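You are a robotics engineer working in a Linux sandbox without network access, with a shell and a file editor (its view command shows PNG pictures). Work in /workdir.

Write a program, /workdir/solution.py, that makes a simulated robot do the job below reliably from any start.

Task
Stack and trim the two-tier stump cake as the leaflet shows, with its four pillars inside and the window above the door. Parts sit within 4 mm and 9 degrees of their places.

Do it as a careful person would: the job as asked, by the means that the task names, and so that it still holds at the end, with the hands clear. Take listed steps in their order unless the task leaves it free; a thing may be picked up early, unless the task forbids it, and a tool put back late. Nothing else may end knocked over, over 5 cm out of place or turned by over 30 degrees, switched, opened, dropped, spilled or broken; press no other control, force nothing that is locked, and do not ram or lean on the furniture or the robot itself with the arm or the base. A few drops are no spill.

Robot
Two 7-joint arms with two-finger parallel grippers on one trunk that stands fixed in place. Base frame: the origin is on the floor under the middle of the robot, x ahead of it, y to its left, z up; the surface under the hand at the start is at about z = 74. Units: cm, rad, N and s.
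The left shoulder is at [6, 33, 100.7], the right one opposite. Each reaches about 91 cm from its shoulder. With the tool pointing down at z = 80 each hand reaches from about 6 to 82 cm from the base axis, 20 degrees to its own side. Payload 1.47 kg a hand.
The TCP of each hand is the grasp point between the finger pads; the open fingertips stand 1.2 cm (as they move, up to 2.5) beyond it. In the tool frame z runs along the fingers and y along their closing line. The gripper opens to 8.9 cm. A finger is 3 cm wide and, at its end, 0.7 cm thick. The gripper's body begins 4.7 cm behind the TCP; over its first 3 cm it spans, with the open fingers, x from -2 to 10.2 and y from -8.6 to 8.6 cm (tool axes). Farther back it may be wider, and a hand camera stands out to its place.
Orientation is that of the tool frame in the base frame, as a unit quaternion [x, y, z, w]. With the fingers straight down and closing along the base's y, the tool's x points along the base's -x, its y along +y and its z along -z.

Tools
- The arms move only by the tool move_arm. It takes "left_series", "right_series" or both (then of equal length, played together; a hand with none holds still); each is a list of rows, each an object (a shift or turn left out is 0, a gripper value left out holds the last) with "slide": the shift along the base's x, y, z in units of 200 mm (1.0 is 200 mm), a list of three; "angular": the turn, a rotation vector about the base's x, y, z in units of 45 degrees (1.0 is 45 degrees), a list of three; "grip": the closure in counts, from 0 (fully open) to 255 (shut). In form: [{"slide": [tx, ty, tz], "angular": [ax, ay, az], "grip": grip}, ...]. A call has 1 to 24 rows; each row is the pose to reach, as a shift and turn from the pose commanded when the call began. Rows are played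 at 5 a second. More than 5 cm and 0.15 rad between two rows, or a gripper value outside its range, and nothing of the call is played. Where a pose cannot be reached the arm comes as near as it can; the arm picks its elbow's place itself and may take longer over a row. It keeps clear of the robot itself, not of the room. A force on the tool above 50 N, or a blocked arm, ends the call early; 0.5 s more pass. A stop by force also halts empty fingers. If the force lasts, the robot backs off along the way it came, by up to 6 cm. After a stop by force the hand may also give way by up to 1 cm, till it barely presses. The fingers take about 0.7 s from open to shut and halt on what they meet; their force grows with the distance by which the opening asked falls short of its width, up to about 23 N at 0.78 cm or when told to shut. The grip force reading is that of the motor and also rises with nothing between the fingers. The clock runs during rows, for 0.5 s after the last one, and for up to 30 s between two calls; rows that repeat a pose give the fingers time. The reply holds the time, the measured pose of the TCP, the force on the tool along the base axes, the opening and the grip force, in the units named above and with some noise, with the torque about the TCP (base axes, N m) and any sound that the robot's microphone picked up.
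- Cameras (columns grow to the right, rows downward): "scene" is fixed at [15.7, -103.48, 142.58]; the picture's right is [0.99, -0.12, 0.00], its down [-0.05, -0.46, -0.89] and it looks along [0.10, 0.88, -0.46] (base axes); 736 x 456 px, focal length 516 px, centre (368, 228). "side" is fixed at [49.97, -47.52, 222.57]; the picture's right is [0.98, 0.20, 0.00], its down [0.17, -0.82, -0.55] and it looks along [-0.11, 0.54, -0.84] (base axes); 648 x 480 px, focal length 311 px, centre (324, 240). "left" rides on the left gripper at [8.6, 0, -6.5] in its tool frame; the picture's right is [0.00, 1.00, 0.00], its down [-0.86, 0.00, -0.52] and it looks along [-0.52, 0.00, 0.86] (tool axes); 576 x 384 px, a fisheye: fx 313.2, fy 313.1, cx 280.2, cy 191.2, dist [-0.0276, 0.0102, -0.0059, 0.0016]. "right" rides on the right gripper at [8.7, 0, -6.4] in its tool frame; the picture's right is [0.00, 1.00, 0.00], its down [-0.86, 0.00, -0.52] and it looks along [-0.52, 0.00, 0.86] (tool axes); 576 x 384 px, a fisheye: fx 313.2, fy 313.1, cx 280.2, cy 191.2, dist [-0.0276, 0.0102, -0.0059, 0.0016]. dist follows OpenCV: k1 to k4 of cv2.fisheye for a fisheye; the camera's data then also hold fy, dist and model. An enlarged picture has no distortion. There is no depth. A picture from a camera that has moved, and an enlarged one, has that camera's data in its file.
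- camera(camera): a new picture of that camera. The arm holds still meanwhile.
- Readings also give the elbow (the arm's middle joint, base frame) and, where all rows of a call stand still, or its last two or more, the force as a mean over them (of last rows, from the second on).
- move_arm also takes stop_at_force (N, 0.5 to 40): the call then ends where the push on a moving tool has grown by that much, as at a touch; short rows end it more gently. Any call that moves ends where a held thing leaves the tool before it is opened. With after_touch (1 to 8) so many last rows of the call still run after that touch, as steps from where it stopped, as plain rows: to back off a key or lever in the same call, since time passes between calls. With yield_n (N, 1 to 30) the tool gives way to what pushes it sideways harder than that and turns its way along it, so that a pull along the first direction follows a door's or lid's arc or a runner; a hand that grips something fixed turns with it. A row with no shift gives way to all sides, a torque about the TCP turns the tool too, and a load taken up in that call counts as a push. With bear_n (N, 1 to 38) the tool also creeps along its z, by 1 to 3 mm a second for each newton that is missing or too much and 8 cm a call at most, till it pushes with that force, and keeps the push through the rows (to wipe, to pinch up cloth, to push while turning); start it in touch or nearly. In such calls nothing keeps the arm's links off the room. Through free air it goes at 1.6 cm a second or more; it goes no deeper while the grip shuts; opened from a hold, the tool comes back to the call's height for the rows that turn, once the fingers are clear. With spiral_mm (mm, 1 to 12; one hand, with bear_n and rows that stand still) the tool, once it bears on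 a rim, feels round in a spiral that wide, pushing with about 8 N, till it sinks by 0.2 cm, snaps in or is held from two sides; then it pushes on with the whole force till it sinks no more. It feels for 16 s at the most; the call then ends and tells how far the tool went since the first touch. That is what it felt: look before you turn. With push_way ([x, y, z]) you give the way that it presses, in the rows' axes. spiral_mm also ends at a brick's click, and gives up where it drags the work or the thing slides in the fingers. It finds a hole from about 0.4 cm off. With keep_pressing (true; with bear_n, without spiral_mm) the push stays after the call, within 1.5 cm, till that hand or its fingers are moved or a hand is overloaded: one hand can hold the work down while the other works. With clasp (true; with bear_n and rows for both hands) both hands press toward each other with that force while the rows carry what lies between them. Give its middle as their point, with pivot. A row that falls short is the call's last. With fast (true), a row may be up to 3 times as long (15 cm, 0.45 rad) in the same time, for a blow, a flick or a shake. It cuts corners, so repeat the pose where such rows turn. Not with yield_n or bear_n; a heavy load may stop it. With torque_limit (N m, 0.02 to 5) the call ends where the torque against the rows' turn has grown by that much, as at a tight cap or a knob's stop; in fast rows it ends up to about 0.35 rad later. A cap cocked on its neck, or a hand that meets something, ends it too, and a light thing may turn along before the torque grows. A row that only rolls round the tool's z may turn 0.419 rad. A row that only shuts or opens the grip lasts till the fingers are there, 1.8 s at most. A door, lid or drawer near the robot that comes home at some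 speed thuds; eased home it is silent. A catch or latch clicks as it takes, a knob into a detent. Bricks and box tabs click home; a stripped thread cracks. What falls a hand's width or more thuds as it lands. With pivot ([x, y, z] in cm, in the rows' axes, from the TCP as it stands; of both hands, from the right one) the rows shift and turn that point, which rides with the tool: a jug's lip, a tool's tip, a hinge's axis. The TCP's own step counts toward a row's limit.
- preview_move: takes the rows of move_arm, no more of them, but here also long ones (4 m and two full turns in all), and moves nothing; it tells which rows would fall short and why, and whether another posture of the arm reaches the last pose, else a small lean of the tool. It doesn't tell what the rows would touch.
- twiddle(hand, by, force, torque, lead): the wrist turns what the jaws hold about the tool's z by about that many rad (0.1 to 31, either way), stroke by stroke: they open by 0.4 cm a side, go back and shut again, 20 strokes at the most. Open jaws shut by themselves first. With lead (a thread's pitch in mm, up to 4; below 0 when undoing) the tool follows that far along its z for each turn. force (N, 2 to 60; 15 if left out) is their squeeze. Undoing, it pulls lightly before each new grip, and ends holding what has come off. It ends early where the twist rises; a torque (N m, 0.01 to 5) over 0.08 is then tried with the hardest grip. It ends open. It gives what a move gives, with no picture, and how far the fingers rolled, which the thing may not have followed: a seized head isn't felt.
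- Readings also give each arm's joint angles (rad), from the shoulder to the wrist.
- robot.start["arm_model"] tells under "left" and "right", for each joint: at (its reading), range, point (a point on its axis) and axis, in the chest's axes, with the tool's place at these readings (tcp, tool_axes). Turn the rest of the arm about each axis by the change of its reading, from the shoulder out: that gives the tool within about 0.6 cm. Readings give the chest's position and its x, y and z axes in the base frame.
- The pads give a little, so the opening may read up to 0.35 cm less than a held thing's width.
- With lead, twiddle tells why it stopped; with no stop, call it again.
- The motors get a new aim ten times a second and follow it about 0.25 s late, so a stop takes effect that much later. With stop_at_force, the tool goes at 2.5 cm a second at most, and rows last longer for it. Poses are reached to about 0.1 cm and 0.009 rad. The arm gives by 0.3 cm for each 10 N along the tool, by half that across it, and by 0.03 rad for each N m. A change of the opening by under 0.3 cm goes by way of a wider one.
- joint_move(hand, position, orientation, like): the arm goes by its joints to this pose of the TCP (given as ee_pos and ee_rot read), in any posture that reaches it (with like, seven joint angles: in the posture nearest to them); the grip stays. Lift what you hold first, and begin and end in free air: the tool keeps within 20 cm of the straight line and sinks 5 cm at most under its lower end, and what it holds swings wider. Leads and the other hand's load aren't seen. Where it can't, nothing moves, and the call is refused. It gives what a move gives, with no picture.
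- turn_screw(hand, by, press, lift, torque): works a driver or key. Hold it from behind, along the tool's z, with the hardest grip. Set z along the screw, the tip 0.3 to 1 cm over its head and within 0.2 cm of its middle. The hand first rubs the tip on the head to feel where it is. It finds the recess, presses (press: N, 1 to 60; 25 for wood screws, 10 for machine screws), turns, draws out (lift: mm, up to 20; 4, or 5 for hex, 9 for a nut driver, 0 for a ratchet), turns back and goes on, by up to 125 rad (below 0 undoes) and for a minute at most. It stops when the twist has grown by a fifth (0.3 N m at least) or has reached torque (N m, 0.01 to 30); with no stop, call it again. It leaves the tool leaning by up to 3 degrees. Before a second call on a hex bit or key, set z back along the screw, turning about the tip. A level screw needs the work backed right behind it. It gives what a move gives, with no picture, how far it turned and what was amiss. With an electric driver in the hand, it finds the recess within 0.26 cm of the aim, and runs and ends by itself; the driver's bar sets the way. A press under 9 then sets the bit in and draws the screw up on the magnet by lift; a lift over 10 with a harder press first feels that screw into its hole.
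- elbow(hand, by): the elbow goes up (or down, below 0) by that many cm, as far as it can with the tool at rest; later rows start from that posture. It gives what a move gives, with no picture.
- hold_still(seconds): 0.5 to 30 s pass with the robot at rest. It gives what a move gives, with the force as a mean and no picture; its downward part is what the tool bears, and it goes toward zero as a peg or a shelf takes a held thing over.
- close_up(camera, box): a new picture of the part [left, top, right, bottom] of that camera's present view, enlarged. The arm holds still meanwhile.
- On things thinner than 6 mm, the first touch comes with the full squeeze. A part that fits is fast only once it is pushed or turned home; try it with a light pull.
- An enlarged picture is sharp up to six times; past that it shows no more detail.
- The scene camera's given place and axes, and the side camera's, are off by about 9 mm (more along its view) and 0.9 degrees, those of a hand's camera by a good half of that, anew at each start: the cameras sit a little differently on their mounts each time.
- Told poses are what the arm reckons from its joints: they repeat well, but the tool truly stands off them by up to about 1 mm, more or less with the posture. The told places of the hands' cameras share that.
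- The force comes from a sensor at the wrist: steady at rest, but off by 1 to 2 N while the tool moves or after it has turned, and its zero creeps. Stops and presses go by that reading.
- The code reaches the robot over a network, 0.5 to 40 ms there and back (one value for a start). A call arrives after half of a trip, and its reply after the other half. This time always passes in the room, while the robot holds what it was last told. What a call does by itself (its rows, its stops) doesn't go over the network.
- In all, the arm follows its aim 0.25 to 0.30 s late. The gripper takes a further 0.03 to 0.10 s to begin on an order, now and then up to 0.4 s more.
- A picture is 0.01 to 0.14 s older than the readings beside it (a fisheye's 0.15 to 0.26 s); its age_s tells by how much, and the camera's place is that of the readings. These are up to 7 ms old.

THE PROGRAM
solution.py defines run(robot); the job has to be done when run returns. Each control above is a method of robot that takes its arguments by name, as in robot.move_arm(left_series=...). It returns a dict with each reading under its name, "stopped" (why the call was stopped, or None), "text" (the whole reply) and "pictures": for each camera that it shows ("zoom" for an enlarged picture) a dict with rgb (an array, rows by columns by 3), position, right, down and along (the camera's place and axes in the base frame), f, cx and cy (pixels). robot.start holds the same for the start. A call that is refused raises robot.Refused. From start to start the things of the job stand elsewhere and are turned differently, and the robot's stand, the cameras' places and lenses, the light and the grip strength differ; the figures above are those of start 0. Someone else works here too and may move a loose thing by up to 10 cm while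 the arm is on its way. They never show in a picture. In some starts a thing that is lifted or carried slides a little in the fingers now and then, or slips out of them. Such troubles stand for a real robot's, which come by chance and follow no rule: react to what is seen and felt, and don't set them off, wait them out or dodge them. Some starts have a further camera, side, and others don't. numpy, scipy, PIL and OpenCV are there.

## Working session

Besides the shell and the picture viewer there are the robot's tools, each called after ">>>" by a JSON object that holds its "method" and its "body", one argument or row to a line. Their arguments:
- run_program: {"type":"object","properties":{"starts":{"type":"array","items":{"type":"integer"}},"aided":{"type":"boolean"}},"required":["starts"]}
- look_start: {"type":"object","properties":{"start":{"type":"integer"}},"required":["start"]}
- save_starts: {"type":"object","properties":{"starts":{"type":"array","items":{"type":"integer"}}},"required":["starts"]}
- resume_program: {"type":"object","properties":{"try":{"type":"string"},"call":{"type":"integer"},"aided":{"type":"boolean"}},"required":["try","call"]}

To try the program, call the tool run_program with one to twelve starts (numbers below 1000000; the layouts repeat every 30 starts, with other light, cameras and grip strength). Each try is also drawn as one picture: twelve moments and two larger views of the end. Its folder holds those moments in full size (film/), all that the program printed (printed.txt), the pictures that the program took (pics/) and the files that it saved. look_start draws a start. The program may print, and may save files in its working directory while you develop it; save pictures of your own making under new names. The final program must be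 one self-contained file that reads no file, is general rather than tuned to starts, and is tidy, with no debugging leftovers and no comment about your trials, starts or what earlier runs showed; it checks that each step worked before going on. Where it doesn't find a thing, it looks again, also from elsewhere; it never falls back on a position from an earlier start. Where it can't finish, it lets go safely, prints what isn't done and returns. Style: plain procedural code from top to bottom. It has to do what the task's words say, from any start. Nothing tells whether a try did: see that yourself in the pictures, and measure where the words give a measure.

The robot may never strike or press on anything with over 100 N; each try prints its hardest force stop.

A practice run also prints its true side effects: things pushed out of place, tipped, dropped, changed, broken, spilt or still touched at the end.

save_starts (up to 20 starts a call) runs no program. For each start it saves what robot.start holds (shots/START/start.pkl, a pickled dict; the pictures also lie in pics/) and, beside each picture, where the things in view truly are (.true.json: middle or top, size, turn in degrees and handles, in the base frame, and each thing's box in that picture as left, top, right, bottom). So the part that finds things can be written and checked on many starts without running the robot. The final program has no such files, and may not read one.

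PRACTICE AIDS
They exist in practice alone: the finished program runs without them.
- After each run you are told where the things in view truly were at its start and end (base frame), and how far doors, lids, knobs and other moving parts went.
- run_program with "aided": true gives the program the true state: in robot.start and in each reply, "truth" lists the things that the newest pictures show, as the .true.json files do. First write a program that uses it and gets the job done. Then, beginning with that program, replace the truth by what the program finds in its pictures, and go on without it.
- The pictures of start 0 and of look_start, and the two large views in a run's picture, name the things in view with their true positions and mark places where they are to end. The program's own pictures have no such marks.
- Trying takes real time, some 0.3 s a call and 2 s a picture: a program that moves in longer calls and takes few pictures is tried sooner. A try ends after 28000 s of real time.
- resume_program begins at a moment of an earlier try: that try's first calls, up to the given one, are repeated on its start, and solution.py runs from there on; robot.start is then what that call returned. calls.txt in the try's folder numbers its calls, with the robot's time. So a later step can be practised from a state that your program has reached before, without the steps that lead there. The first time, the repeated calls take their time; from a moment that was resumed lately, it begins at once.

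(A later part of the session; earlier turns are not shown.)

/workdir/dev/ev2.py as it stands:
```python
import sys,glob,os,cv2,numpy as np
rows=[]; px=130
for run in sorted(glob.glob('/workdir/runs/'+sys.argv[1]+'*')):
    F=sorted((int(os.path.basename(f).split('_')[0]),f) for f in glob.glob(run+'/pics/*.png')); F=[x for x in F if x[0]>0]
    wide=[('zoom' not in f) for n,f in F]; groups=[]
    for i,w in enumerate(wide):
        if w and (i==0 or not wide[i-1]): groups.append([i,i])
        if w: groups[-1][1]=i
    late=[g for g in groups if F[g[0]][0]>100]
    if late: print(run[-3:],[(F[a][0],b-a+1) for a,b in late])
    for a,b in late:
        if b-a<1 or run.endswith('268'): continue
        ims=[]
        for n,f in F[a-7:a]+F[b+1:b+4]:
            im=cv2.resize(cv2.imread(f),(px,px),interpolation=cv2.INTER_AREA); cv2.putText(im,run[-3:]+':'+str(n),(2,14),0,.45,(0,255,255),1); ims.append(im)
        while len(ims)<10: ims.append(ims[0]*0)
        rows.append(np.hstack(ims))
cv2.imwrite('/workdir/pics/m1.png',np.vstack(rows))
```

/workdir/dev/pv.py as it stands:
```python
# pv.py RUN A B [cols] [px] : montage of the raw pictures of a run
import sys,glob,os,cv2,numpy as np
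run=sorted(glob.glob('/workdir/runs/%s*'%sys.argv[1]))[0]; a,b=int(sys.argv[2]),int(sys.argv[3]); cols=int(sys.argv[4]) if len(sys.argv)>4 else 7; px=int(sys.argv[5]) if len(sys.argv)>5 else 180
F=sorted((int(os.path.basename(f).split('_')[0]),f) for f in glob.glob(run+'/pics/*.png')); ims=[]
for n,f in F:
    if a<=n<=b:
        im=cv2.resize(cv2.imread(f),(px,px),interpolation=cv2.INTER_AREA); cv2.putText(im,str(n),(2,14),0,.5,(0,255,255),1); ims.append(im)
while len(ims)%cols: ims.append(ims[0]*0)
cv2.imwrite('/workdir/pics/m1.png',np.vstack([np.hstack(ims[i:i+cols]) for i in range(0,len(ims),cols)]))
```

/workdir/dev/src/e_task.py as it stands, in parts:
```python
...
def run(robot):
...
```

View /workdir/pics/m1.png

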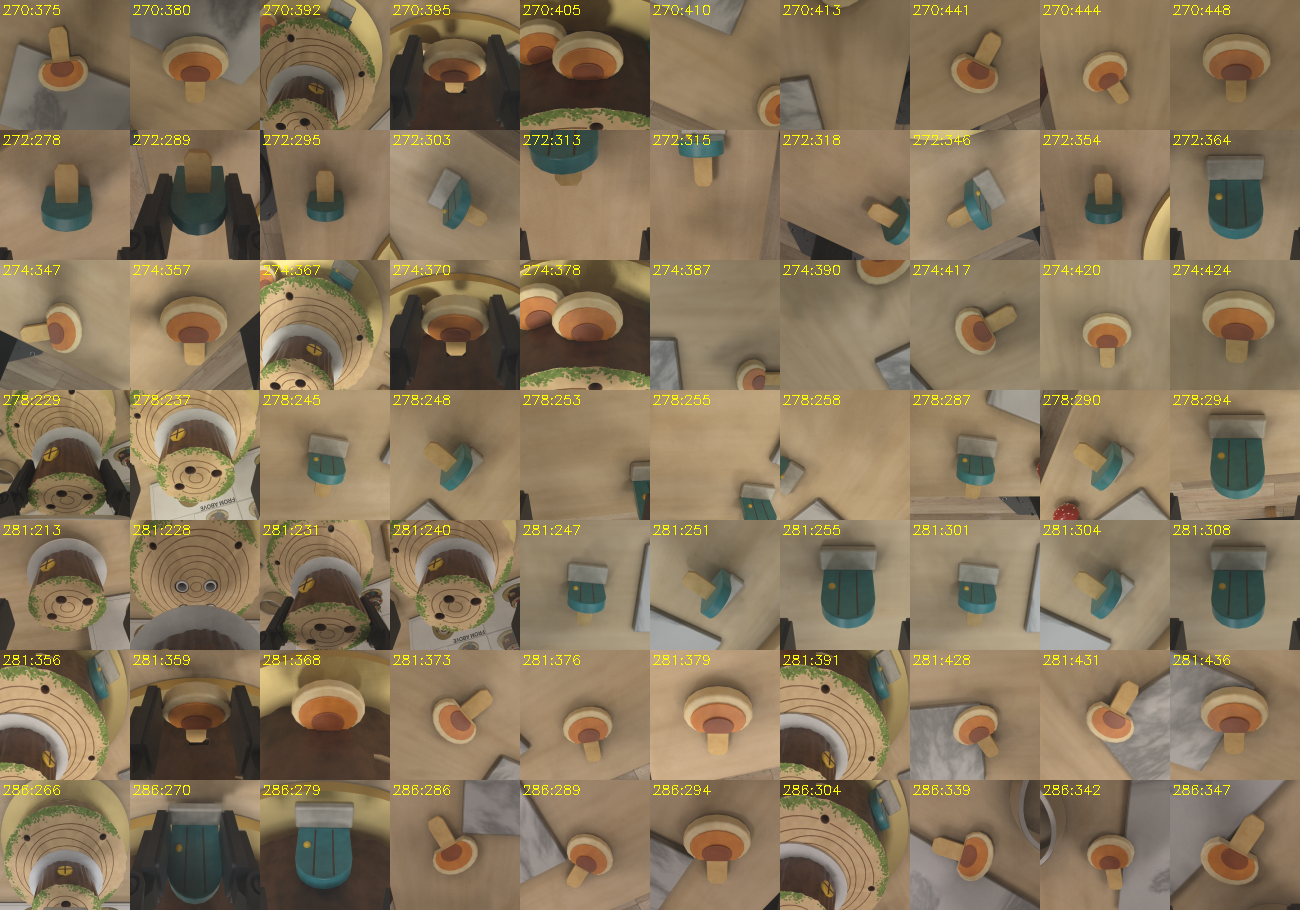

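View /workdir/runs/065_start281/film.png

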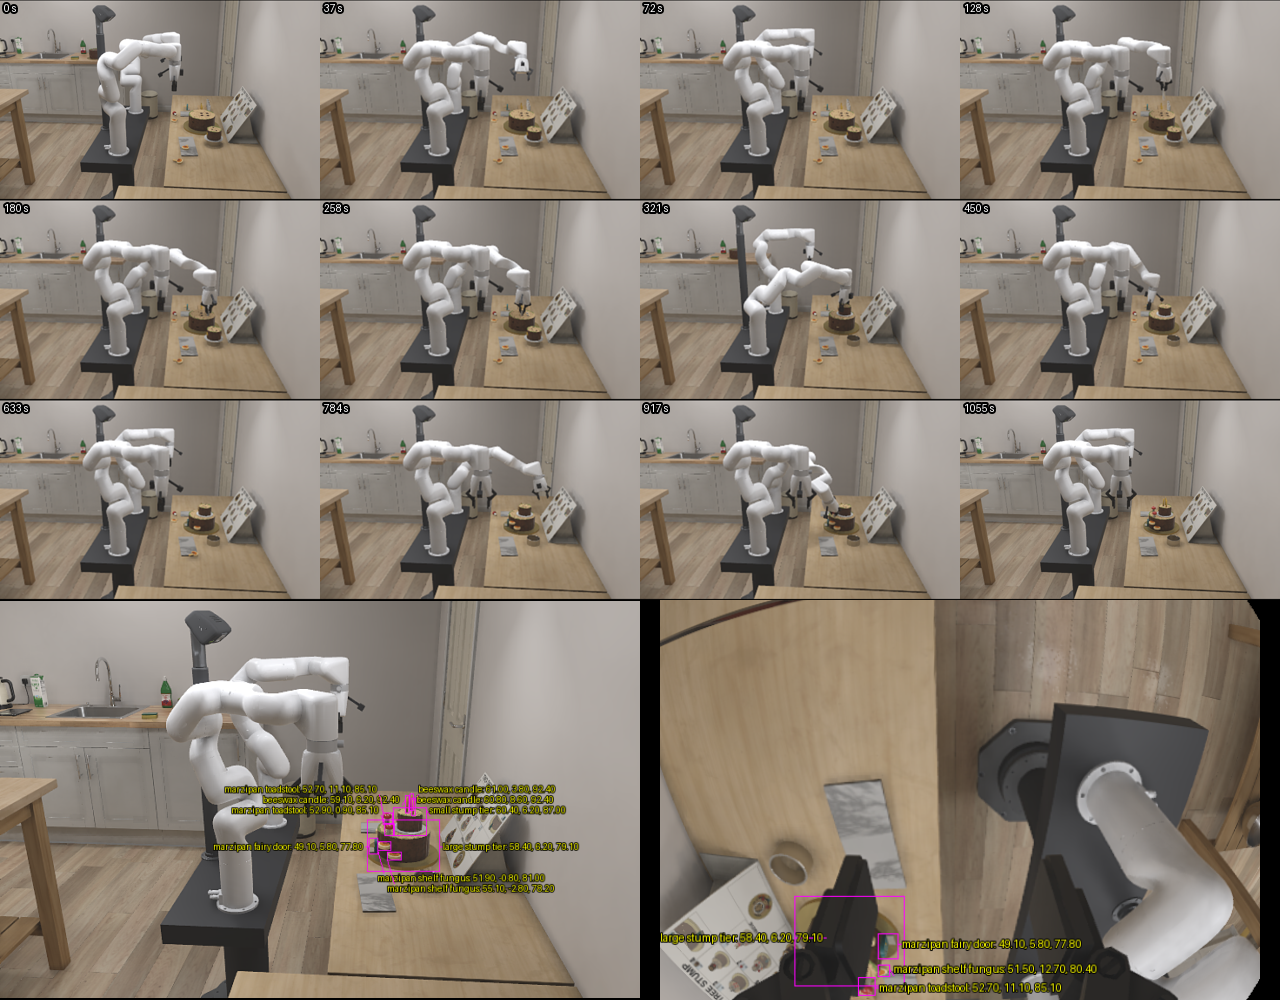

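```bash
cd /workdir && python3 - <<'E'
import glob,os,cv2,numpy as np
def row(run,a,b,px=160,n=8):
    F=sorted((int(os.path.basename(f).split('_')[0]),f) for f in glob.glob('/workdir/runs/%s/pics/*.png'%run))
    ims=[]
    for k,f in F:
        if a<=k<=b:
            im=cv2.resize(cv2.imread(f),(px,px),interpolation=cv2.INTER_AREA); cv2.putText(im,run[-3:]+':%d'%k,(2,14),0,.45,(0,255,255),1); ims.append(im)
    ims=ims[-n:]
    while len(ims)<n: ims.append(ims[0]*0)
    return np.hstack(ims)
cv2.imwrite('pics/m2.png',np.vstack([row('065_start281',100,205),row('065_start286',100,205),row('065_start281',250,275),row('065_start281',376,405),row('065_start286',290,318)]))
E
sed -n 254,268p runs/065_start281/calls.txt | cut -c1-160; sed -n 378,398p runs/065_start281/calls.txt | cut -c1-160; sed -n 293,311p runs/065_start286/calls.txt | cut -c1-160
```

```text
254 396.4 s camera
255 399.1 s joint_move
256 401.0 s move_arm
257 401.0 s camera
258 427.4 s joint_move
259 428.5 s move_arm
260 430.1 s joint_move
261 431.2 s move_arm
262 431.3 s close_up
263 434.6 s joint_move
264 435.7 s move_arm
265 435.7 s close_up
266 442.4 s joint_move
267 443.6 s move_arm
268 444.5 s move_arm
378 634.6 s move_arm
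379 635.9 s joint_move
380 637.0 s joint_move
381 638.1 s move_arm
382 638.2 s close_up
383 641.5 s joint_move
384 642.6 s move_arm
385 642.6 s close_up
386 648.5 s joint_move
387 650.7 s joint_move
388 651.8 s move_arm
389 652.8 s move_arm
390 652.8 s close_up
391 653.9 s move_arm
392 656.4 s move_arm
393 658.6 s move_arm
394 660.2 s move_arm
395 662.0 s move_arm
396 662.9 s move_arm
397 668.7 s move_arm
398 669.6 s move_arm
293 493.8 s joint_move
294 495.0 s move_arm
295 496.3 s joint_move
296 498.3 s joint_move
297 500.3 s move_arm
298 500.3 s close_up
299 503.6 s joint_move
300 504.7 s move_arm
301 504.8 s close_up
302 511.3 s joint_move
303 514.2 s joint_move
304 515.3 s move_arm
305 516.3 s move_arm
306 516.3 s close_up
307 517.4 s move_arm
308 519.9 s move_arm
309 522.3 s move_arm
310 524.0 s move_arm
311 525.8 s move_arm
```

View /workdir/pics/m2.png

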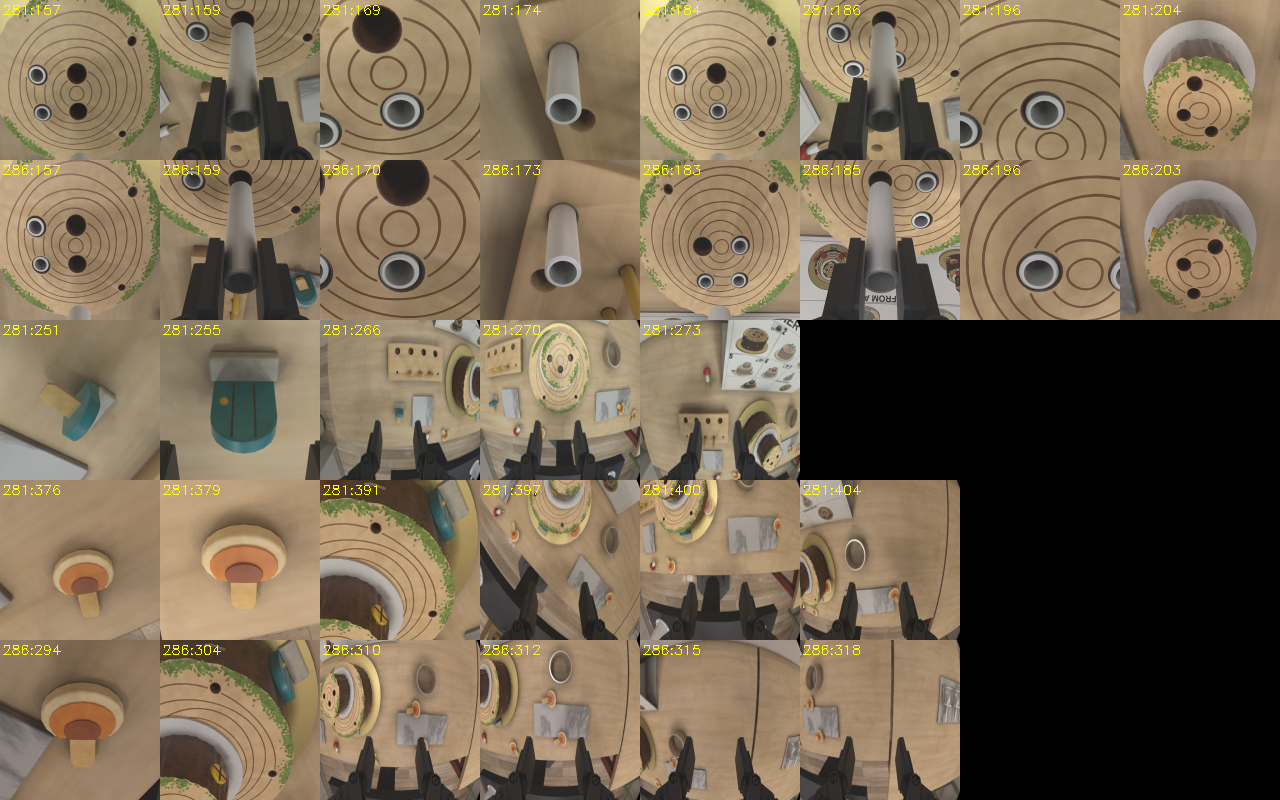

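>>> {"method": "run_program", "body": {
  "starts": [290,291,292,293,294,295,296,297,298,299]
}}

```text
start 290: the program ran to its end; ended at 927 s after 568 calls; force stops 0; side effects: none; picture: runs/066_start290/film.png
truly, at the start (base frame, cm): large stump tier middle [57.5, 9.5, 79.1], turned -91.0 degrees; cake pillar middle [64.8, 50.9, 79.1], turned -90.0 degrees; cake pillar middle [64.9, 45.7, 79.1], turned -90.0 degrees; cake pillar middle [64.9, 40.5, 79.1], turned -90.0 degrees; cake pillar middle [64.9, 35.3, 79.1], turned -90.0 degrees; small stump tier middle [63.9, -20.4, 80.6], turned -86.0 degrees; beeswax candle middle [59.2, 46.0, 78.2], turned -90.0 degrees; beeswax candle middle [59.3, 42.0, 78.2], turned -90.0 degrees; beeswax candle middle [59.3, 38.0, 78.2], turned -90.0 degrees; marzipan toadstool middle [50.1, 47.3, 75.0], turned 16.0 degrees; marzipan toadstool middle [71.0, 35.9, 75.0], turned 1.0 degrees; marzipan shelf fungus middle [51.1, -10.9, 75.5], turned -81.0 degrees; marzipan shelf fungus middle [38.6, -18.2, 74.7], turned -92.0 degrees; marzipan shelf fungus middle [52.4, -19.8, 75.5], turned 110.0 degrees; marzipan fairy door middle [39.5, 11.2, 76.6], turned -134.0 degrees; marble door board middle [48.2, 35.0, 74.4], turned -90.0 degrees
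truly, at the end (base frame, cm): large stump tier middle [57.5, 9.5, 79.1], turned -91.0 degrees; cake pillar middle [61.5, 11.5, 79.8], turned -113.0 degrees; cake pillar middle [61.6, 7.3, 79.8], turned -95.0 degrees; cake pillar middle [57.4, 11.6, 79.8], turned -113.0 degrees; cake pillar middle [57.4, 7.4, 79.8], turned -96.0 degrees; small stump tier middle [59.4, 9.4, 87.0], turned -89.0 degrees; beeswax candle middle [57.9, 9.4, 92.4], turned 46.0 degrees; beeswax candle middle [59.7, 11.8, 92.4], turned 76.0 degrees; beeswax candle middle [59.8, 7.1, 92.4], turned -164.0 degrees; marzipan toadstool middle [51.7, 4.5, 85.1], turned 90.0 degrees; marzipan toadstool middle [52.0, 14.7, 85.1], turned 127.0 degrees; marzipan shelf fungus middle [50.8, 16.3, 80.4], turned -136.0 degrees; marzipan shelf fungus middle [53.8, 0.7, 78.2], turned -23.0 degrees; marzipan shelf fungus middle [50.6, 2.9, 81.0], turned -46.0 degrees; marzipan fairy door middle [48.2, 9.6, 77.8], turned -91.0 degrees; marble door board middle [48.2, 35.0, 74.4], turned -90.0 degrees
The cake is stacked and trimmed.

start 291: the program ran to its end; ended at 1243 s after 784 calls; force stops 0; side effects: none; picture: runs/066_start291/film.png
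truly, at the start (base frame, cm): large stump tier middle [52.1, -4.0, 79.1], turned -95.0 degrees; cake pillar middle [63.0, 35.6, 79.1], turned -93.0 degrees; cake pillar middle [62.7, 30.4, 79.1], turned -93.0 degrees; cake pillar middle [62.5, 25.2, 79.1], turned -93.0 degrees; cake pillar middle [62.2, 20.0, 79.1], turned -93.0 degrees; small stump tier middle [55.8, -47.2, 77.6], turned -124.0 degrees; beeswax candle middle [57.2, 31.1, 78.2], turned -93.0 degrees; beeswax candle middle [57.0, 27.1, 78.2], turned -93.0 degrees; beeswax candle middle [56.7, 23.1, 78.2], turned -93.0 degrees; marzipan toadstool middle [52.4, 37.4, 75.0], turned 112.0 degrees; marzipan toadstool middle [33.9, -6.4, 75.0], turned 178.0 degrees; marzipan shelf fungus middle [35.2, -23.3, 75.0], turned 57.0 degrees; marzipan shelf fungus middle [48.7, -33.7, 75.3], turned 129.0 degrees; marzipan shelf fungus middle [37.4, -44.8, 75.5], turned 40.0 degrees; marzipan fairy door middle [33.7, 11.0, 76.6], turned 15.0 degrees; marble door board middle [43.2, 20.0, 74.4], turned -90.0 degrees
truly, at the end (base frame, cm): large stump tier middle [52.1, -4.0, 79.1], turned -95.0 degrees; cake pillar middle [56.3, -2.2, 79.8], turned -115.0 degrees; cake pillar middle [56.0, -6.5, 79.8], turned -27.0 degrees; cake pillar middle [52.1, -1.9, 79.8], turned -105.0 degrees; cake pillar middle [51.7, -6.1, 79.8], turned -164.0 degrees; small stump tier middle [54.1, -4.2, 87.0], turned -94.0 degrees; beeswax candle middle [52.6, -4.1, 92.4], turned -125.0 degrees; beeswax candle middle [54.6, -1.9, 92.4], turned -125.0 degrees; beeswax candle middle [54.3, -6.7, 92.4], turned -19.0 degrees; marzipan toadstool middle [46.0, -8.6, 85.1], turned 28.0 degrees; marzipan toadstool middle [47.0,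 1.6, 85.1], turned 80.0 degrees; marzipan shelf fungus middle [44.9, -10.1, 81.0], turned -50.0 degrees; marzipan shelf fungus middle [47.8, -12.5, 78.2], turned -27.0 degrees; marzipan shelf fungus middle [46.0, 3.3, 80.4], turned -140.0 degrees; marzipan fairy door middle [42.8, -3.2, 77.8], turned -95.0 degrees; marble marzipan board middle [42.6, -33.7, 74.4], turned -91.0 degrees
The cake is stacked and trimmed.

start 292: the program ran to its end; ended at 896 s after 551 calls; force stops 0; side effects: none; picture: runs/066_start292/film.png
truly, at the start (base frame, cm): large stump tier middle [57.6, 5.7, 79.1], turned -90.0 degrees; cake pillar middle [66.0, 41.3, 79.1], turned -90.0 degrees; cake pillar middle [66.0, 36.1, 79.1], turned -90.0 degrees; cake pillar middle [66.0, 30.9, 79.1], turned -90.0 degrees; cake pillar middle [66.0, 25.7, 79.1], turned -90.0 degrees; small stump tier middle [68.5, -26.7, 80.6], turned -127.0 degrees; beeswax candle middle [60.4, 36.5, 78.2], turned -90.0 degrees; beeswax candle middle [60.4, 32.5, 78.2], turned -90.0 degrees; beeswax candle middle [60.4, 28.5, 78.2], turned -90.0 degrees; marzipan toadstool middle [72.8, 39.9, 75.0], turned -38.0 degrees; marzipan toadstool middle [46.9, 54.7, 75.0], turned 16.0 degrees; marzipan shelf fungus middle [38.8, -24.2, 74.7], turned -13.0 degrees; marzipan shelf fungus middle [53.2, -23.5, 75.5], turned -95.0 degrees; marzipan shelf fungus middle [38.8, -9.3, 74.7], turned -41.0 degrees; marzipan fairy door middle [53.5, 35.2, 77.4], turned 121.0 degrees; marble door board middle [48.2, 30.0, 74.4], turned -90.0 degrees
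truly, at the end (base frame, cm): large stump tier middle [57.6, 5.7, 79.1], turned -90.0 degrees; cake pillar middle [61.7, 7.9, 79.8], turned -120.0 degrees; cake pillar middle [61.8, 3.6, 79.8], turned -92.0 degrees; cake pillar middle [57.5, 7.8, 79.8], turned -93.0 degrees; cake pillar middle [57.5, 3.7, 79.8], turned -50.0 degrees; small stump tier middle [59.6, 5.7, 87.0], turned -89.0 degrees; beeswax candle middle [58.1, 5.7, 92.4], turned -148.0 degrees; beeswax candle middle [59.9, 8.1, 92.4], turned -104.0 degrees; beeswax candle middle [60.0, 3.4, 92.4], turned 16.0 degrees; marzipan toadstool middle [52.1, 11.0, 85.1], turned 106.0 degrees; marzipan toadstool middle [51.8, 0.7, 85.1], turned 146.0 degrees; marzipan shelf fungus middle [50.9, 12.4, 80.4], turned -135.0 degrees; marzipan shelf fungus middle [53.9, -3.0, 78.2], turned -23.0 degrees; marzipan shelf fungus middle [50.9, -0.9, 81.0], turned -45.0 degrees; marzipan fairy door middle [48.3, 5.7, 77.8], turned -90.0 degrees
The cake is stacked and trimmed.

start 293: the program ran to its end; ended at 826 s after 507 calls; force stops 0; side effects: none; picture: runs/066_start293/film.png
truly, at the start (base frame, cm): large stump tier middle [54.8, -0.1, 79.1], turned -94.0 degrees; cake pillar middle [67.8, 36.3, 79.1], turned -89.0 degrees; cake pillar middle [67.9, 31.1, 79.1], turned -89.0 degrees; cake pillar middle [68.0, 25.9, 79.1], turned -89.0 degrees; cake pillar middle [68.2, 20.7, 79.1], turned -89.0 degrees; small stump tier middle [64.9, -30.5, 80.6], turned -108.0 degrees; beeswax candle middle [62.3, 31.4, 78.2], turned -89.0 degrees; beeswax candle middle [62.4, 27.4, 78.2], turned -89.0 degrees; beeswax candle middle [62.5, 23.4, 78.2], turned -89.0 degrees; marzipan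 toadstool middle [45.8, 26.8, 75.8], turned 109.0 degrees; marzipan toadstool middle [73.0, 29.7, 75.5], turned 71.0 degrees; marzipan shelf fungus middle [40.2, -43.8, 75.0], turned 113.0 degrees; marzipan shelf fungus middle [50.5, -31.0, 75.5], turned -59.0 degrees; marzipan shelf fungus middle [50.8, -47.0, 75.0], turned 22.0 degrees; marzipan fairy door middle [48.3, 38.6, 76.6], turned 91.0 degrees; marble marzipan board middle [47.1, -33.2, 74.4], turned -86.0 degrees
truly, at the end (base frame, cm): large stump tier middle [54.8, -0.1, 79.1], turned -94.0 degrees; cake pillar middle [59.0, 1.7, 79.8], turned -125.0 degrees; cake pillar middle [58.7, -2.4, 79.8], turned -30.0 degrees; cake pillar middle [54.8, 2.0, 79.8], turned -117.0 degrees; cake pillar middle [54.5, -2.2, 79.8], turned -115.0 degrees; small stump tier middle [56.8, -0.3, 87.0], turned -94.0 degrees; beeswax candle middle [55.4, -0.1, 92.4], turned -110.0 degrees; beeswax candle middle [57.4, 2.1, 92.4], turned -155.0 degrees; beeswax candle middle [57.0, -2.6, 92.4], turned -95.0 degrees; marzipan toadstool middle [48.7, -4.7, 85.1], turned 149.0 degrees; marzipan toadstool middle [49.6, 5.5, 85.1], turned 69.0 degrees; marzipan shelf fungus middle [48.6, 7.1, 80.4], turned -140.0 degrees; marzipan shelf fungus middle [50.5, -8.6, 78.2], turned -27.0 degrees; marzipan shelf fungus middle [47.6, -6.3, 81.0], turned -49.0 degrees; marzipan fairy door middle [45.5, 0.6, 77.8], turned -94.0 degrees; marble marzipan board middle [47.1, -33.2, 74.4], turned -86.0 degrees
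The cake is stacked and trimmed.

start 294: the program ran to its end; ended at 1075 s after 632 calls; force stops 0; side effects: none; picture: runs/066_start294/film.png
truly, at the start (base frame, cm): large stump tier middle [60.8, -5.6, 79.1], turned -88.0 degrees; cake pillar middle [70.8, 34.1, 79.1], turned -92.0 degrees; cake pillar middle [70.6, 28.9, 79.1], turned -92.0 degrees; cake pillar middle [70.5, 23.7, 79.1], turned -92.0 degrees; cake pillar middle [70.3, 18.5, 79.1], turned -92.0 degrees; small stump tier middle [67.1, -35.1, 80.6], turned -82.0 degrees; beeswax candle middle [65.1, 29.4, 78.2], turned -92.0 degrees; beeswax candle middle [64.9, 25.4, 78.2], turned -92.0 degrees; beeswax candle middle [64.8, 21.4, 78.2], turned -92.0 degrees; marzipan toadstool middle [83.1, 20.1, 75.0], turned 6.0 degrees; marzipan toadstool middle [49.3, 16.1, 75.4], turned -45.0 degrees; marzipan shelf fungus middle [54.6, -25.8, 75.5], turned 153.0 degrees; marzipan shelf fungus middle [69.3, -50.0, 74.7], turned -20.0 degrees; marzipan shelf fungus middle [51.0, -53.9, 74.7], turned -151.0 degrees; marzipan fairy door middle [56.5, 12.7, 75.9], turned 170.0 degrees; marble marzipan board middle [51.0, -33.2, 74.4], turned -87.0 degrees
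truly, at the end (base frame, cm): large stump tier middle [60.8, -5.6, 79.1], turned -88.0 degrees; cake pillar middle [60.6, -3.5, 79.8], turned -133.0 degrees; cake pillar middle [60.8, -7.7, 79.8], turned -82.0 degrees; cake pillar middle [64.9, -3.4, 79.8], turned -118.0 degrees; cake pillar middle [65.0, -7.6, 79.8], turned -98.0 degrees; small stump tier middle [62.8, -5.5, 87.0], turned -88.0 degrees; beeswax candle middle [61.4, -5.6, 92.4], turned 1.0 degrees; beeswax candle middle [63.2, -3.0, 92.4], turned -57.0 degrees; beeswax candle middle [63.3, -8.0, 92.4], turned -118.0 degrees; marzipan toadstool middle [55.1, -0.6, 85.1], turned -13.0 degrees; marzipan toadstool middle [55.4, -10.8, 85.1], turned 123.0 degrees; marzipan shelf fungus middle [57.5, -14.5, 78.2], turned -20.0 degrees; marzipan shelf fungus middle [53.8, 0.8, 80.4], turned -133.0 degrees; marzipan shelf fungus middle [54.4, -12.6, 81.0], turned -43.0 degrees; marzipan fairy door middle [51.5, -5.9, 77.8], turned -88.0 degrees; marble marzipan board middle [51.0, -33.2, 74.4], turned -87.0 degrees
The cake is stacked and trimmed.

start 295: the program ran to its end; ended at 972 s after 587 calls; force stops 0; side effects: none; picture: runs/066_start295/film.png
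truly, at the start (base frame, cm): large stump tier middle [62.8, 10.2, 79.1], turned -97.0 degrees; cake pillar middle [71.0, 46.3, 79.1], turned -90.0 degrees; cake pillar middle [71.0, 41.1, 79.1], turned -90.0 degrees; cake pillar middle [71.0, 35.9, 79.1], turned -90.0 degrees; cake pillar middle [71.0, 30.7, 79.1], turned -90.0 degrees; small stump tier middle [67.0, -13.3, 80.6], turned -102.0 degrees; beeswax candle middle [65.4, 41.5, 78.2], turned -90.0 degrees; beeswax candle middle [65.4, 37.5, 78.2], turned -90.0 degrees; beeswax candle middle [65.4, 33.5, 78.2], turned -90.0 degrees; marzipan toadstool middle [78.0, 33.3, 75.0], turned 140.0 degrees; marzipan toadstool middle [49.0, 44.4, 75.0], turned 125.0 degrees; marzipan shelf fungus middle [66.9, -31.4, 74.7], turned -169.0 degrees; marzipan shelf fungus middle [51.5, -31.4, 75.5], turned -16.0 degrees; marzipan shelf fungus middle [43.9, -12.3, 74.7], turned -75.0 degrees; marzipan fairy door middle [87.8, 41.5, 76.6], turned 56.0 degrees; marble door board middle [53.2, 35.0, 74.4], turned -90.0 degrees
truly, at the end (base frame, cm): large stump tier middle [62.8, 10.2, 79.1], turned -97.0 degrees; cake pillar middle [67.1, 11.9, 79.8], turned -102.0 degrees; cake pillar middle [66.6, 7.6, 79.8], turned -120.0 degrees; cake pillar middle [62.9, 12.4, 79.8], turned 64.0 degrees; cake pillar middle [62.4, 8.1, 79.8], turned 28.0 degrees; small stump tier middle [64.8, 10.0, 87.0], turned -97.0 degrees; beeswax candle middle [63.4, 10.1, 92.4], turned -142.0 degrees; beeswax candle middle [65.5, 12.3, 92.4], turned 84.0 degrees; beeswax candle middle [64.9, 7.7, 92.4], turned 172.0 degrees; marzipan toadstool middle [58.0, 16.0, 85.1], turned 70.0 degrees; marzipan toadstool middle [56.5, 6.0,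 85.1], turned 150.0 degrees; marzipan shelf fungus middle [58.1, 1.9, 78.2], turned -29.0 degrees; marzipan shelf fungus middle [55.3, 4.3, 81.0], turned -52.0 degrees; marzipan shelf fungus middle [57.0, 17.8, 80.4], turned -142.0 degrees; marzipan fairy door middle [53.5, 11.3, 77.8], turned -97.0 degrees
The cake is stacked and trimmed.

start 296: the program ran to its end; ended at 945 s after 570 calls; force stops 0; side effects: none; picture: runs/066_start296/film.png
truly, at the start (base frame, cm): large stump tier middle [43.8, -8.0, 79.1], turned -2.0 degrees; cake pillar middle [56.0, 26.3, 79.1], turned -90.0 degrees; cake pillar middle [56.0, 21.1, 79.1], turned -90.0 degrees; cake pillar middle [56.0, 15.9, 79.1], turned -90.0 degrees; cake pillar middle [56.0, 10.7, 79.1], turned -90.0 degrees; small stump tier middle [55.7, -53.3, 77.6], turned 168.0 degrees; beeswax candle middle [50.4, 21.5, 78.2], turned -90.0 degrees; beeswax candle middle [50.4, 17.5, 78.2], turned -90.0 degrees; beeswax candle middle [50.4, 13.5, 78.2], turned -90.0 degrees; marzipan toadstool middle [68.3, 25.2, 75.0], turned -114.0 degrees; marzipan toadstool middle [49.0, 37.3, 75.0], turned 84.0 degrees; marzipan shelf fungus middle [36.5, -39.6, 75.5], turned 92.0 degrees; marzipan shelf fungus middle [28.5, -37.1, 74.7], turned -76.0 degrees; marzipan shelf fungus middle [26.6, -45.6, 74.7], turned 157.0 degrees; marzipan fairy door middle [42.9, 24.7, 76.6], turned 110.0 degrees; marble door board middle [38.2, 15.0, 74.4], turned -90.0 degrees
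truly, at the end (base frame, cm): large stump tier middle [43.8, -8.0, 79.1], turned -2.0 degrees; cake pillar middle [41.9, -3.8, 79.8], turned -110.0 degrees; cake pillar middle [46.0, -4.0, 79.8], turned -65.0 degrees; cake pillar middle [41.7, -8.0, 79.8], turned -94.0 degrees; cake pillar middle [45.9, -8.2, 79.8], turned -134.0 degrees; small stump tier middle [43.9, -6.1, 87.0], turned -3.0 degrees; beeswax candle middle [43.8, -7.5, 92.4], turned 56.0 degrees; beeswax candle middle [41.5, -5.5, 92.4], turned -64.0 degrees; beeswax candle middle [46.2, -5.8, 92.4], turned 13.0 degrees; marzipan toadstool middle [38.4, -13.4, 85.1], turned 75.0 degrees; marzipan toadstool middle [48.7, -13.9, 85.1], turned 131.0 degrees; marzipan shelf fungus middle [52.5, -11.9, 78.2], turned 66.0 degrees; marzipan shelf fungus middle [36.9, -14.5, 80.4], turned -47.0 degrees; marzipan shelf fungus middle [50.3, -14.9, 81.0], turned 43.0 degrees; marzipan fairy door middle [43.6, -17.3, 77.8], turned -2.0 degrees; marble marzipan board middle [37.2, -38.5, 74.4], turned -90.0 degrees
The cake is stacked and trimmed.

start 297: the program ran to its end; ended at 903 s after 566 calls; force stops 0; side effects: none; picture: runs/066_start297/film.png
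truly, at the start (base frame, cm): large stump tier middle [50.0, 6.4, 79.1], turned -89.0 degrees; cake pillar middle [58.0, 44.2, 79.1], turned -104.0 degrees; cake pillar middle [56.7, 39.2, 79.1], turned -104.0 degrees; cake pillar middle [55.4, 34.2, 79.1], turned -104.0 degrees; cake pillar middle [54.1, 29.1, 79.1], turned -104.0 degrees; small stump tier middle [58.8, -24.7, 80.6], turned -78.0 degrees; beeswax candle middle [51.4, 41.0, 78.2], turned -104.0 degrees; beeswax candle middle [50.4, 37.1, 78.2], turned -104.0 degrees; beeswax candle middle [49.4, 33.2, 78.2], turned -104.0 degrees; marzipan toadstool middle [40.8, 48.4, 75.0], turned 18.0 degrees; marzipan toadstool middle [31.5, 9.5, 75.0], turned 168.0 degrees; marzipan shelf fungus middle [28.6, -23.8, 74.7], turned 12.0 degrees; marzipan shelf fungus middle [42.2, -27.0, 75.5], turned 49.0 degrees; marzipan shelf fungus middle [34.2, -34.2, 75.5], turned 96.0 degrees; marzipan fairy door middle [28.8, 30.7, 76.6], turned -55.0 degrees; marble door board middle [38.2, 30.0, 74.4], turned -90.0 degrees
truly, at the end (base frame, cm): large stump tier middle [49.9, 6.4, 79.1], turned -90.0 degrees; cake pillar middle [54.0, 8.5, 79.8], turned -140.0 degrees; cake pillar middle [54.1, 4.3, 79.8], turned -169.0 degrees; cake pillar middle [49.8, 8.5, 79.8], turned -99.0 degrees; small stump tier middle [52.0, 6.3, 87.0], turned -90.0 degrees; beeswax candle middle [50.6, 6.4, 92.4], turned -151.0 degrees; beeswax candle middle [52.4, 8.8, 92.4], turned -152.0 degrees; beeswax candle middle [52.3, 3.9, 92.4], turned -76.0 degrees; marzipan toadstool middle [44.4, 11.6, 85.1], turned -14.0 degrees; marzipan toadstool middle [44.2, 1.3, 85.1], turned 91.0 degrees; marzipan shelf fungus middle [43.2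, 13.1, 80.4], turned -134.0 degrees; marzipan shelf fungus middle [43.3, -0.5, 81.0], turned -44.0 degrees; marzipan shelf fungus middle [46.4, -2.4, 78.2], turned -22.0 degrees; marzipan fairy door middle [40.6, 6.3, 77.8], turned -90.0 degrees; marble door board middle [38.2, 30.0, 74.4], turned -90.0 degrees; pillar block middle [53.3, 37.4, 75.4], turned -104.0 degrees
The cake is stacked and trimmed.

start 298: the program ran to its end; ended at 1076 s after 679 calls; force stops 0; side effects: none; picture: runs/066_start298/film.png
truly, at the start (base frame, cm): large stump tier middle [56.8, -8.7, 79.1], turned -85.0 degrees; cake pillar middle [70.5, 28.0, 79.1], turned -89.0 degrees; cake pillar middle [70.6, 22.8, 79.1], turned -89.0 degrees; cake pillar middle [70.7, 17.6, 79.1], turned -89.0 degrees; cake pillar middle [70.8, 12.4, 79.1], turned -89.0 degrees; small stump tier middle [49.0, -53.9, 77.6], turned 156.0 degrees; beeswax candle middle [65.0, 23.1, 78.2], turned -89.0 degrees; beeswax candle middle [65.1, 19.1, 78.2], turned -89.0 degrees; beeswax candle middle [65.2, 15.1, 78.2], turned -89.0 degrees; marzipan toadstool middle [58.2, 32.9, 75.0], turned 13.0 degrees; marzipan toadstool middle [54.5, 13.8, 75.0], turned -162.0 degrees; marzipan shelf fungus middle [77.7, -38.0, 74.7], turned 152.0 degrees; marzipan shelf fungus middle [43.7, -29.0, 75.5], turned -38.0 degrees; marzipan shelf fungus middle [39.4, -37.9, 74.7], turned 0.0 degrees; marzipan fairy door middle [46.6, 28.3, 76.6], turned 80.0 degrees; marble marzipan board middle [47.2, -38.5, 74.4], turned -90.0 degrees
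truly, at the end (base frame, cm): large stump tier middle [56.8, -8.7, 79.1], turned -85.0 degrees; cake pillar middle [61.1, -10.5, 79.8], turned -106.0 degrees; cake pillar middle [56.5, -6.7, 79.8], turned -106.0 degrees; cake pillar middle [56.9, -10.7, 79.8], turned -108.0 degrees; small stump tier middle [58.8, -8.6, 87.0], turned -85.0 degrees; beeswax candle middle [65.0, 23.1, 78.2], turned -89.0 degrees; beeswax candle middle [65.1, 19.1, 78.2], turned -89.0 degrees; beeswax candle middle [65.2, 15.1, 78.2], turned -89.0 degrees; marzipan toadstool middle [50.9, -4.1, 85.1], turned 106.0 degrees; marzipan toadstool middle [51.7, 6.5, 76.6], turned 99.0 degrees; marzipan shelf fungus middle [54.0, -17.8, 78.2], turned -18.0 degrees; marzipan shelf fungus middle [50.6, -15.9, 81.0], turned -40.0 degrees; marzipan shelf fungus middle [49.5, -2.6, 80.4], turned -130.0 degrees; marzipan fairy door middle [47.5, -9.5, 77.8], turned -85.0 degrees; marble marzipan board middle [47.2, -38.5, 74.4], turned -90.0 degrees
Not done: toadstool, candle, candle, candle

start 299: the program ran to its end; ended at 848 s after 521 calls; force stops 0; side effects: none; picture: runs/066_start299/film.png
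truly, at the start (base frame, cm): large stump tier middle [46.4, -9.8, 79.1], turned -84.0 degrees; cake pillar middle [53.9, 28.8, 79.1], turned -85.0 degrees; cake pillar middle [54.3, 23.6, 79.1], turned -85.0 degrees; cake pillar middle [54.7, 18.4, 79.1], turned -85.0 degrees; cake pillar middle [55.1, 13.2, 79.1], turned -85.0 degrees; small stump tier middle [55.9, -42.1, 80.6], turned -94.0 degrees; beeswax candle middle [48.7, 23.6, 78.2], turned -85.0 degrees; beeswax candle middle [49.0, 19.6, 78.2], turned -85.0 degrees; beeswax candle middle [49.3, 15.6, 78.2], turned -85.0 degrees; marzipan toadstool middle [31.4, 26.9, 75.0], turned 29.0 degrees; marzipan toadstool middle [35.5, 15.0, 75.8], turned -4.0 degrees; marzipan shelf fungus middle [43.1, -31.3, 75.5], turned -1.0 degrees; marzipan shelf fungus middle [34.4, -50.0, 75.0], turned 68.0 degrees; marzipan shelf fungus middle [28.2, -28.6, 74.7], turned 178.0 degrees; marzipan fairy door middle [68.7, 20.6, 76.6], turned -42.0 degrees; marble door board middle [34.2, 13.2, 74.4], turned -74.0 degrees
truly, at the end (base frame, cm): large stump tier middle [46.4, -9.8, 79.1], turned -84.0 degrees; cake pillar middle [50.3, -7.3, 79.8], turned -134.0 degrees; cake pillar middle [50.7, -11.4, 79.8], turned -114.0 degrees; cake pillar middle [46.0, -7.7, 79.8], turned 141.0 degrees; cake pillar middle [46.5, -11.9, 79.8], turned -87.0 degrees; small stump tier middle [48.3, -9.6, 87.0], turned -84.0 degrees; beeswax candle middle [46.9, -9.8, 92.4], turned 66.0 degrees; beeswax candle middle [48.5, -7.2, 92.4], turned 51.0 degrees; beeswax candle middle [48.9, -12.0, 92.4], turned -54.0 degrees; marzipan toadstool middle [40.3, -5.2, 85.1], turned 52.0 degrees; marzipan toadstool middle [41.2, -15.4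, 85.1], turned 82.0 degrees; marzipan shelf fungus middle [40.4, -17.3, 81.0], turned -39.0 degrees; marzipan shelf fungus middle [43.7, -18.9, 78.2], turned -17.0 degrees; marzipan shelf fungus middle [39.0, -3.8, 80.4], turned -129.0 degrees; marzipan fairy door middle [37.1, -10.8, 77.8], turned -84.0 degrees; marble marzipan board middle [40.8, -41.1, 74.4], turned -86.0 degrees
The cake is stacked and trimmed.
```

```bash
cd /workdir && python3 dev/ev2.py 066 && cp pics/m1.png pics/m3.png && python3 dev/pv.py 066_start298 440 700 10 130 && grep -n "^def " solution.py | cut -c1-140
```

```text
294 [(122, 6)]
297 [(403, 6)]
298 [(561, 8), (606, 8), (648, 8), (692, 8)]
25:def shift(x=0.0, y=0.0, z=0.0):
31:def turn(x=0.0, y=0.0, z=0.0):
38:def turn_of(pose):
42:def motion(six):
46:def apply(pose, points):
50:def tilt_of(pose):
54:def heading_of(pose):
58:def aim(heading, pitch=0.0, roll=0.0):
63:def box(xs, ys, zs):
67:def lathe(profile, x=0.0, y=0.0, sides=24):
73:def shelf(half_width, half_depth, middle, layers):
80:def arch(layers):
87:def solid(colour, *corners, sharp=True):
96:def hole(x, y, z, radius):
100:def moved(piece, change):
104:def placed(shape, pose):
108:def cast(bodies, eye, rays):
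126:def clearance(points, bodies, radii=0.0, enough=4.0):
143:def skin(piece, spacing):
210:def fingertip(opening):
215:def finger_poses(opening):
219:def hand_skin(opening):
240:def project(pic, points):
251:def rays_of(pic, pixels):
261:def sample(image, pixels, outside=0.0):
267:def within(pic, pixels, border=2):
271:def tints(rgb):
277:def likeness(pic, colour, shaded=False):
288:def read_picture(hand, raw):
303:def table_tint(pic):
317:def outline(pic, shape, pose, others):
343:def find_edges(pic, shape, pose, others, reach):
374:def misfit(edges, world):
378:def fit(pics, shape, pose, sigma, others=(), reach=0.6, axes=None):
410:def best_fit(pics, shape, pose, sigma, others, axes, starts):
422:def colour_match(pics, shape, pose, others=(), around=None):
442:def call(control, **arguments):
448:def drift(hand, joints, bias):
454:def tool_of(hand):
460:def joints_of(hand):
464:def opening_of(hand):
468:def read_arm(start, hand):
482:def forward(hand, joints):
494:def postures(hand, poses, like=None):
526:def obstacles(*skip):
532:def arm_clearance(hand, joints, bodies):
540:def carried_skin(hand):
546:def between(start, end, spacing=2.0):
554:def all_clear(poses, points, bodies, margin):
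558:def play(hand, rows, **options):
567:def slide(hand, goal, step=4.0, guard=None, settle=0):
583:def set_opening(hand, opening):
587:def load_of(hand):
591:def arrived(hand, goal):
596:def ways_out(hand, pose, joints, points, bodies):
607:def stations(hand, first, last, length, angle):
618:def glide(hand, first, last):
628:def swing(hand, first, last):
640:def free_move(hand, goal):
663:def park(hand):
672:def travel(hand, goal):
679:def snap(hand):
683:def zoom(hand, points):
696:def corners_of(shape, pose, spread=0.0):
701:def viewpoint(target, distance, heading, pitch, roll=0.0, off=19.0):
707:def go_to_best(hands, choices):
725:def view(hands, points, earlier=(), skip=(), like=None, facing=(0, 0, 1)):
767:def add_thing(kind, pose=None, shape=None, base=None):
774:def things_of(*kinds):
778:def move_thing(thing, pose):
786:def grid_of(xs, ys, cell=CELL):
791:def from_above(pic, image, grid, height, bodies=()):
801:def mean_of(layers, least=1):
806:def colour_map(pics, colour, grid, heights, bodies=()):
810:def hole_map(pics, radius, grid, height):
821:def best_match(layers, grid, yaws):
835:def find_tier(kind, pics, grid, heights, yaws=np.arange(0, 360, 2.5)):
848:def find_rack(pics, grid, rack):
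860:def find_leaflet(pics, cake):
875:def find_boards(pics, grid):
891:def on_table(point, margin=0.0):
896:def blobs(pic, kind):
919:def sightings(pics, kind):
932:def ground_of(grid, bodies):
943:def circling(image, radius):
948:def find_standing(kind, pics, grid):
969:def find_lying(kind, pics, grid):
993:def afloat(shape, pose, slack):
998:def level_spin(kind, pose):
1005:def recognise(thing, look, pics, middle):
1023:def inspect(thing):
1053:def table_grid():
1058:def survey():
1076:def hole_places(thing):
1083:def hole_views(hand, cake):
1107:def calibrate(cake):
1129:def find_cake(pics, least):
1146:def find_ring(pics):
1155:def take_stock():
1220:def grips_of(kind):
1285:def stop_short(thing, part_pose, tool):
1294:def split_at(bodies, height):
1300:def grip_costs(thing, pose, grips, hands, placing):
1339:def best_pair(grips, first, second):
1352:def free_spots(thing, rest):
1366:def rests_of(thing):
1377:def plan_for(thing, goal):
1409:def neighbours(thing):
1416:def upright_axes(thing, pose):
1421:def measure_anew(thing):
1441:def locate(thing):
1457:def holds(hand, grip):
1461:def let_go(hand, thing, grip):
1472:def straddle(hand, grip):
1482:def grasp(thing, hand, grip):
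1516:def lift(thing):
1526:def measure_held(thing, grip):
1548:def measure_base(base, grip, hand, like):
1569:def short_by(thing, goal):
1575:def feel_in(thing, grip, goal, depth):
1601:def push_home(thing, goal, line):
1621:def insert(thing, plan, base):
1639:def set_down(thing, grip, pose, base=None):
1655:def best_push(thing, points, bodies, way):
1669:def push_clear(thing):
1699:def seated(thing, goal, slack):
1715:def sits(thing, hand, goal):
1732:def carry(thing, plan, base, seat):
1765:def in_the_way(thing):
1771:def fit_part(kind, base, seat):
1794:def prepare(robot):
1824:def run(robot):
```

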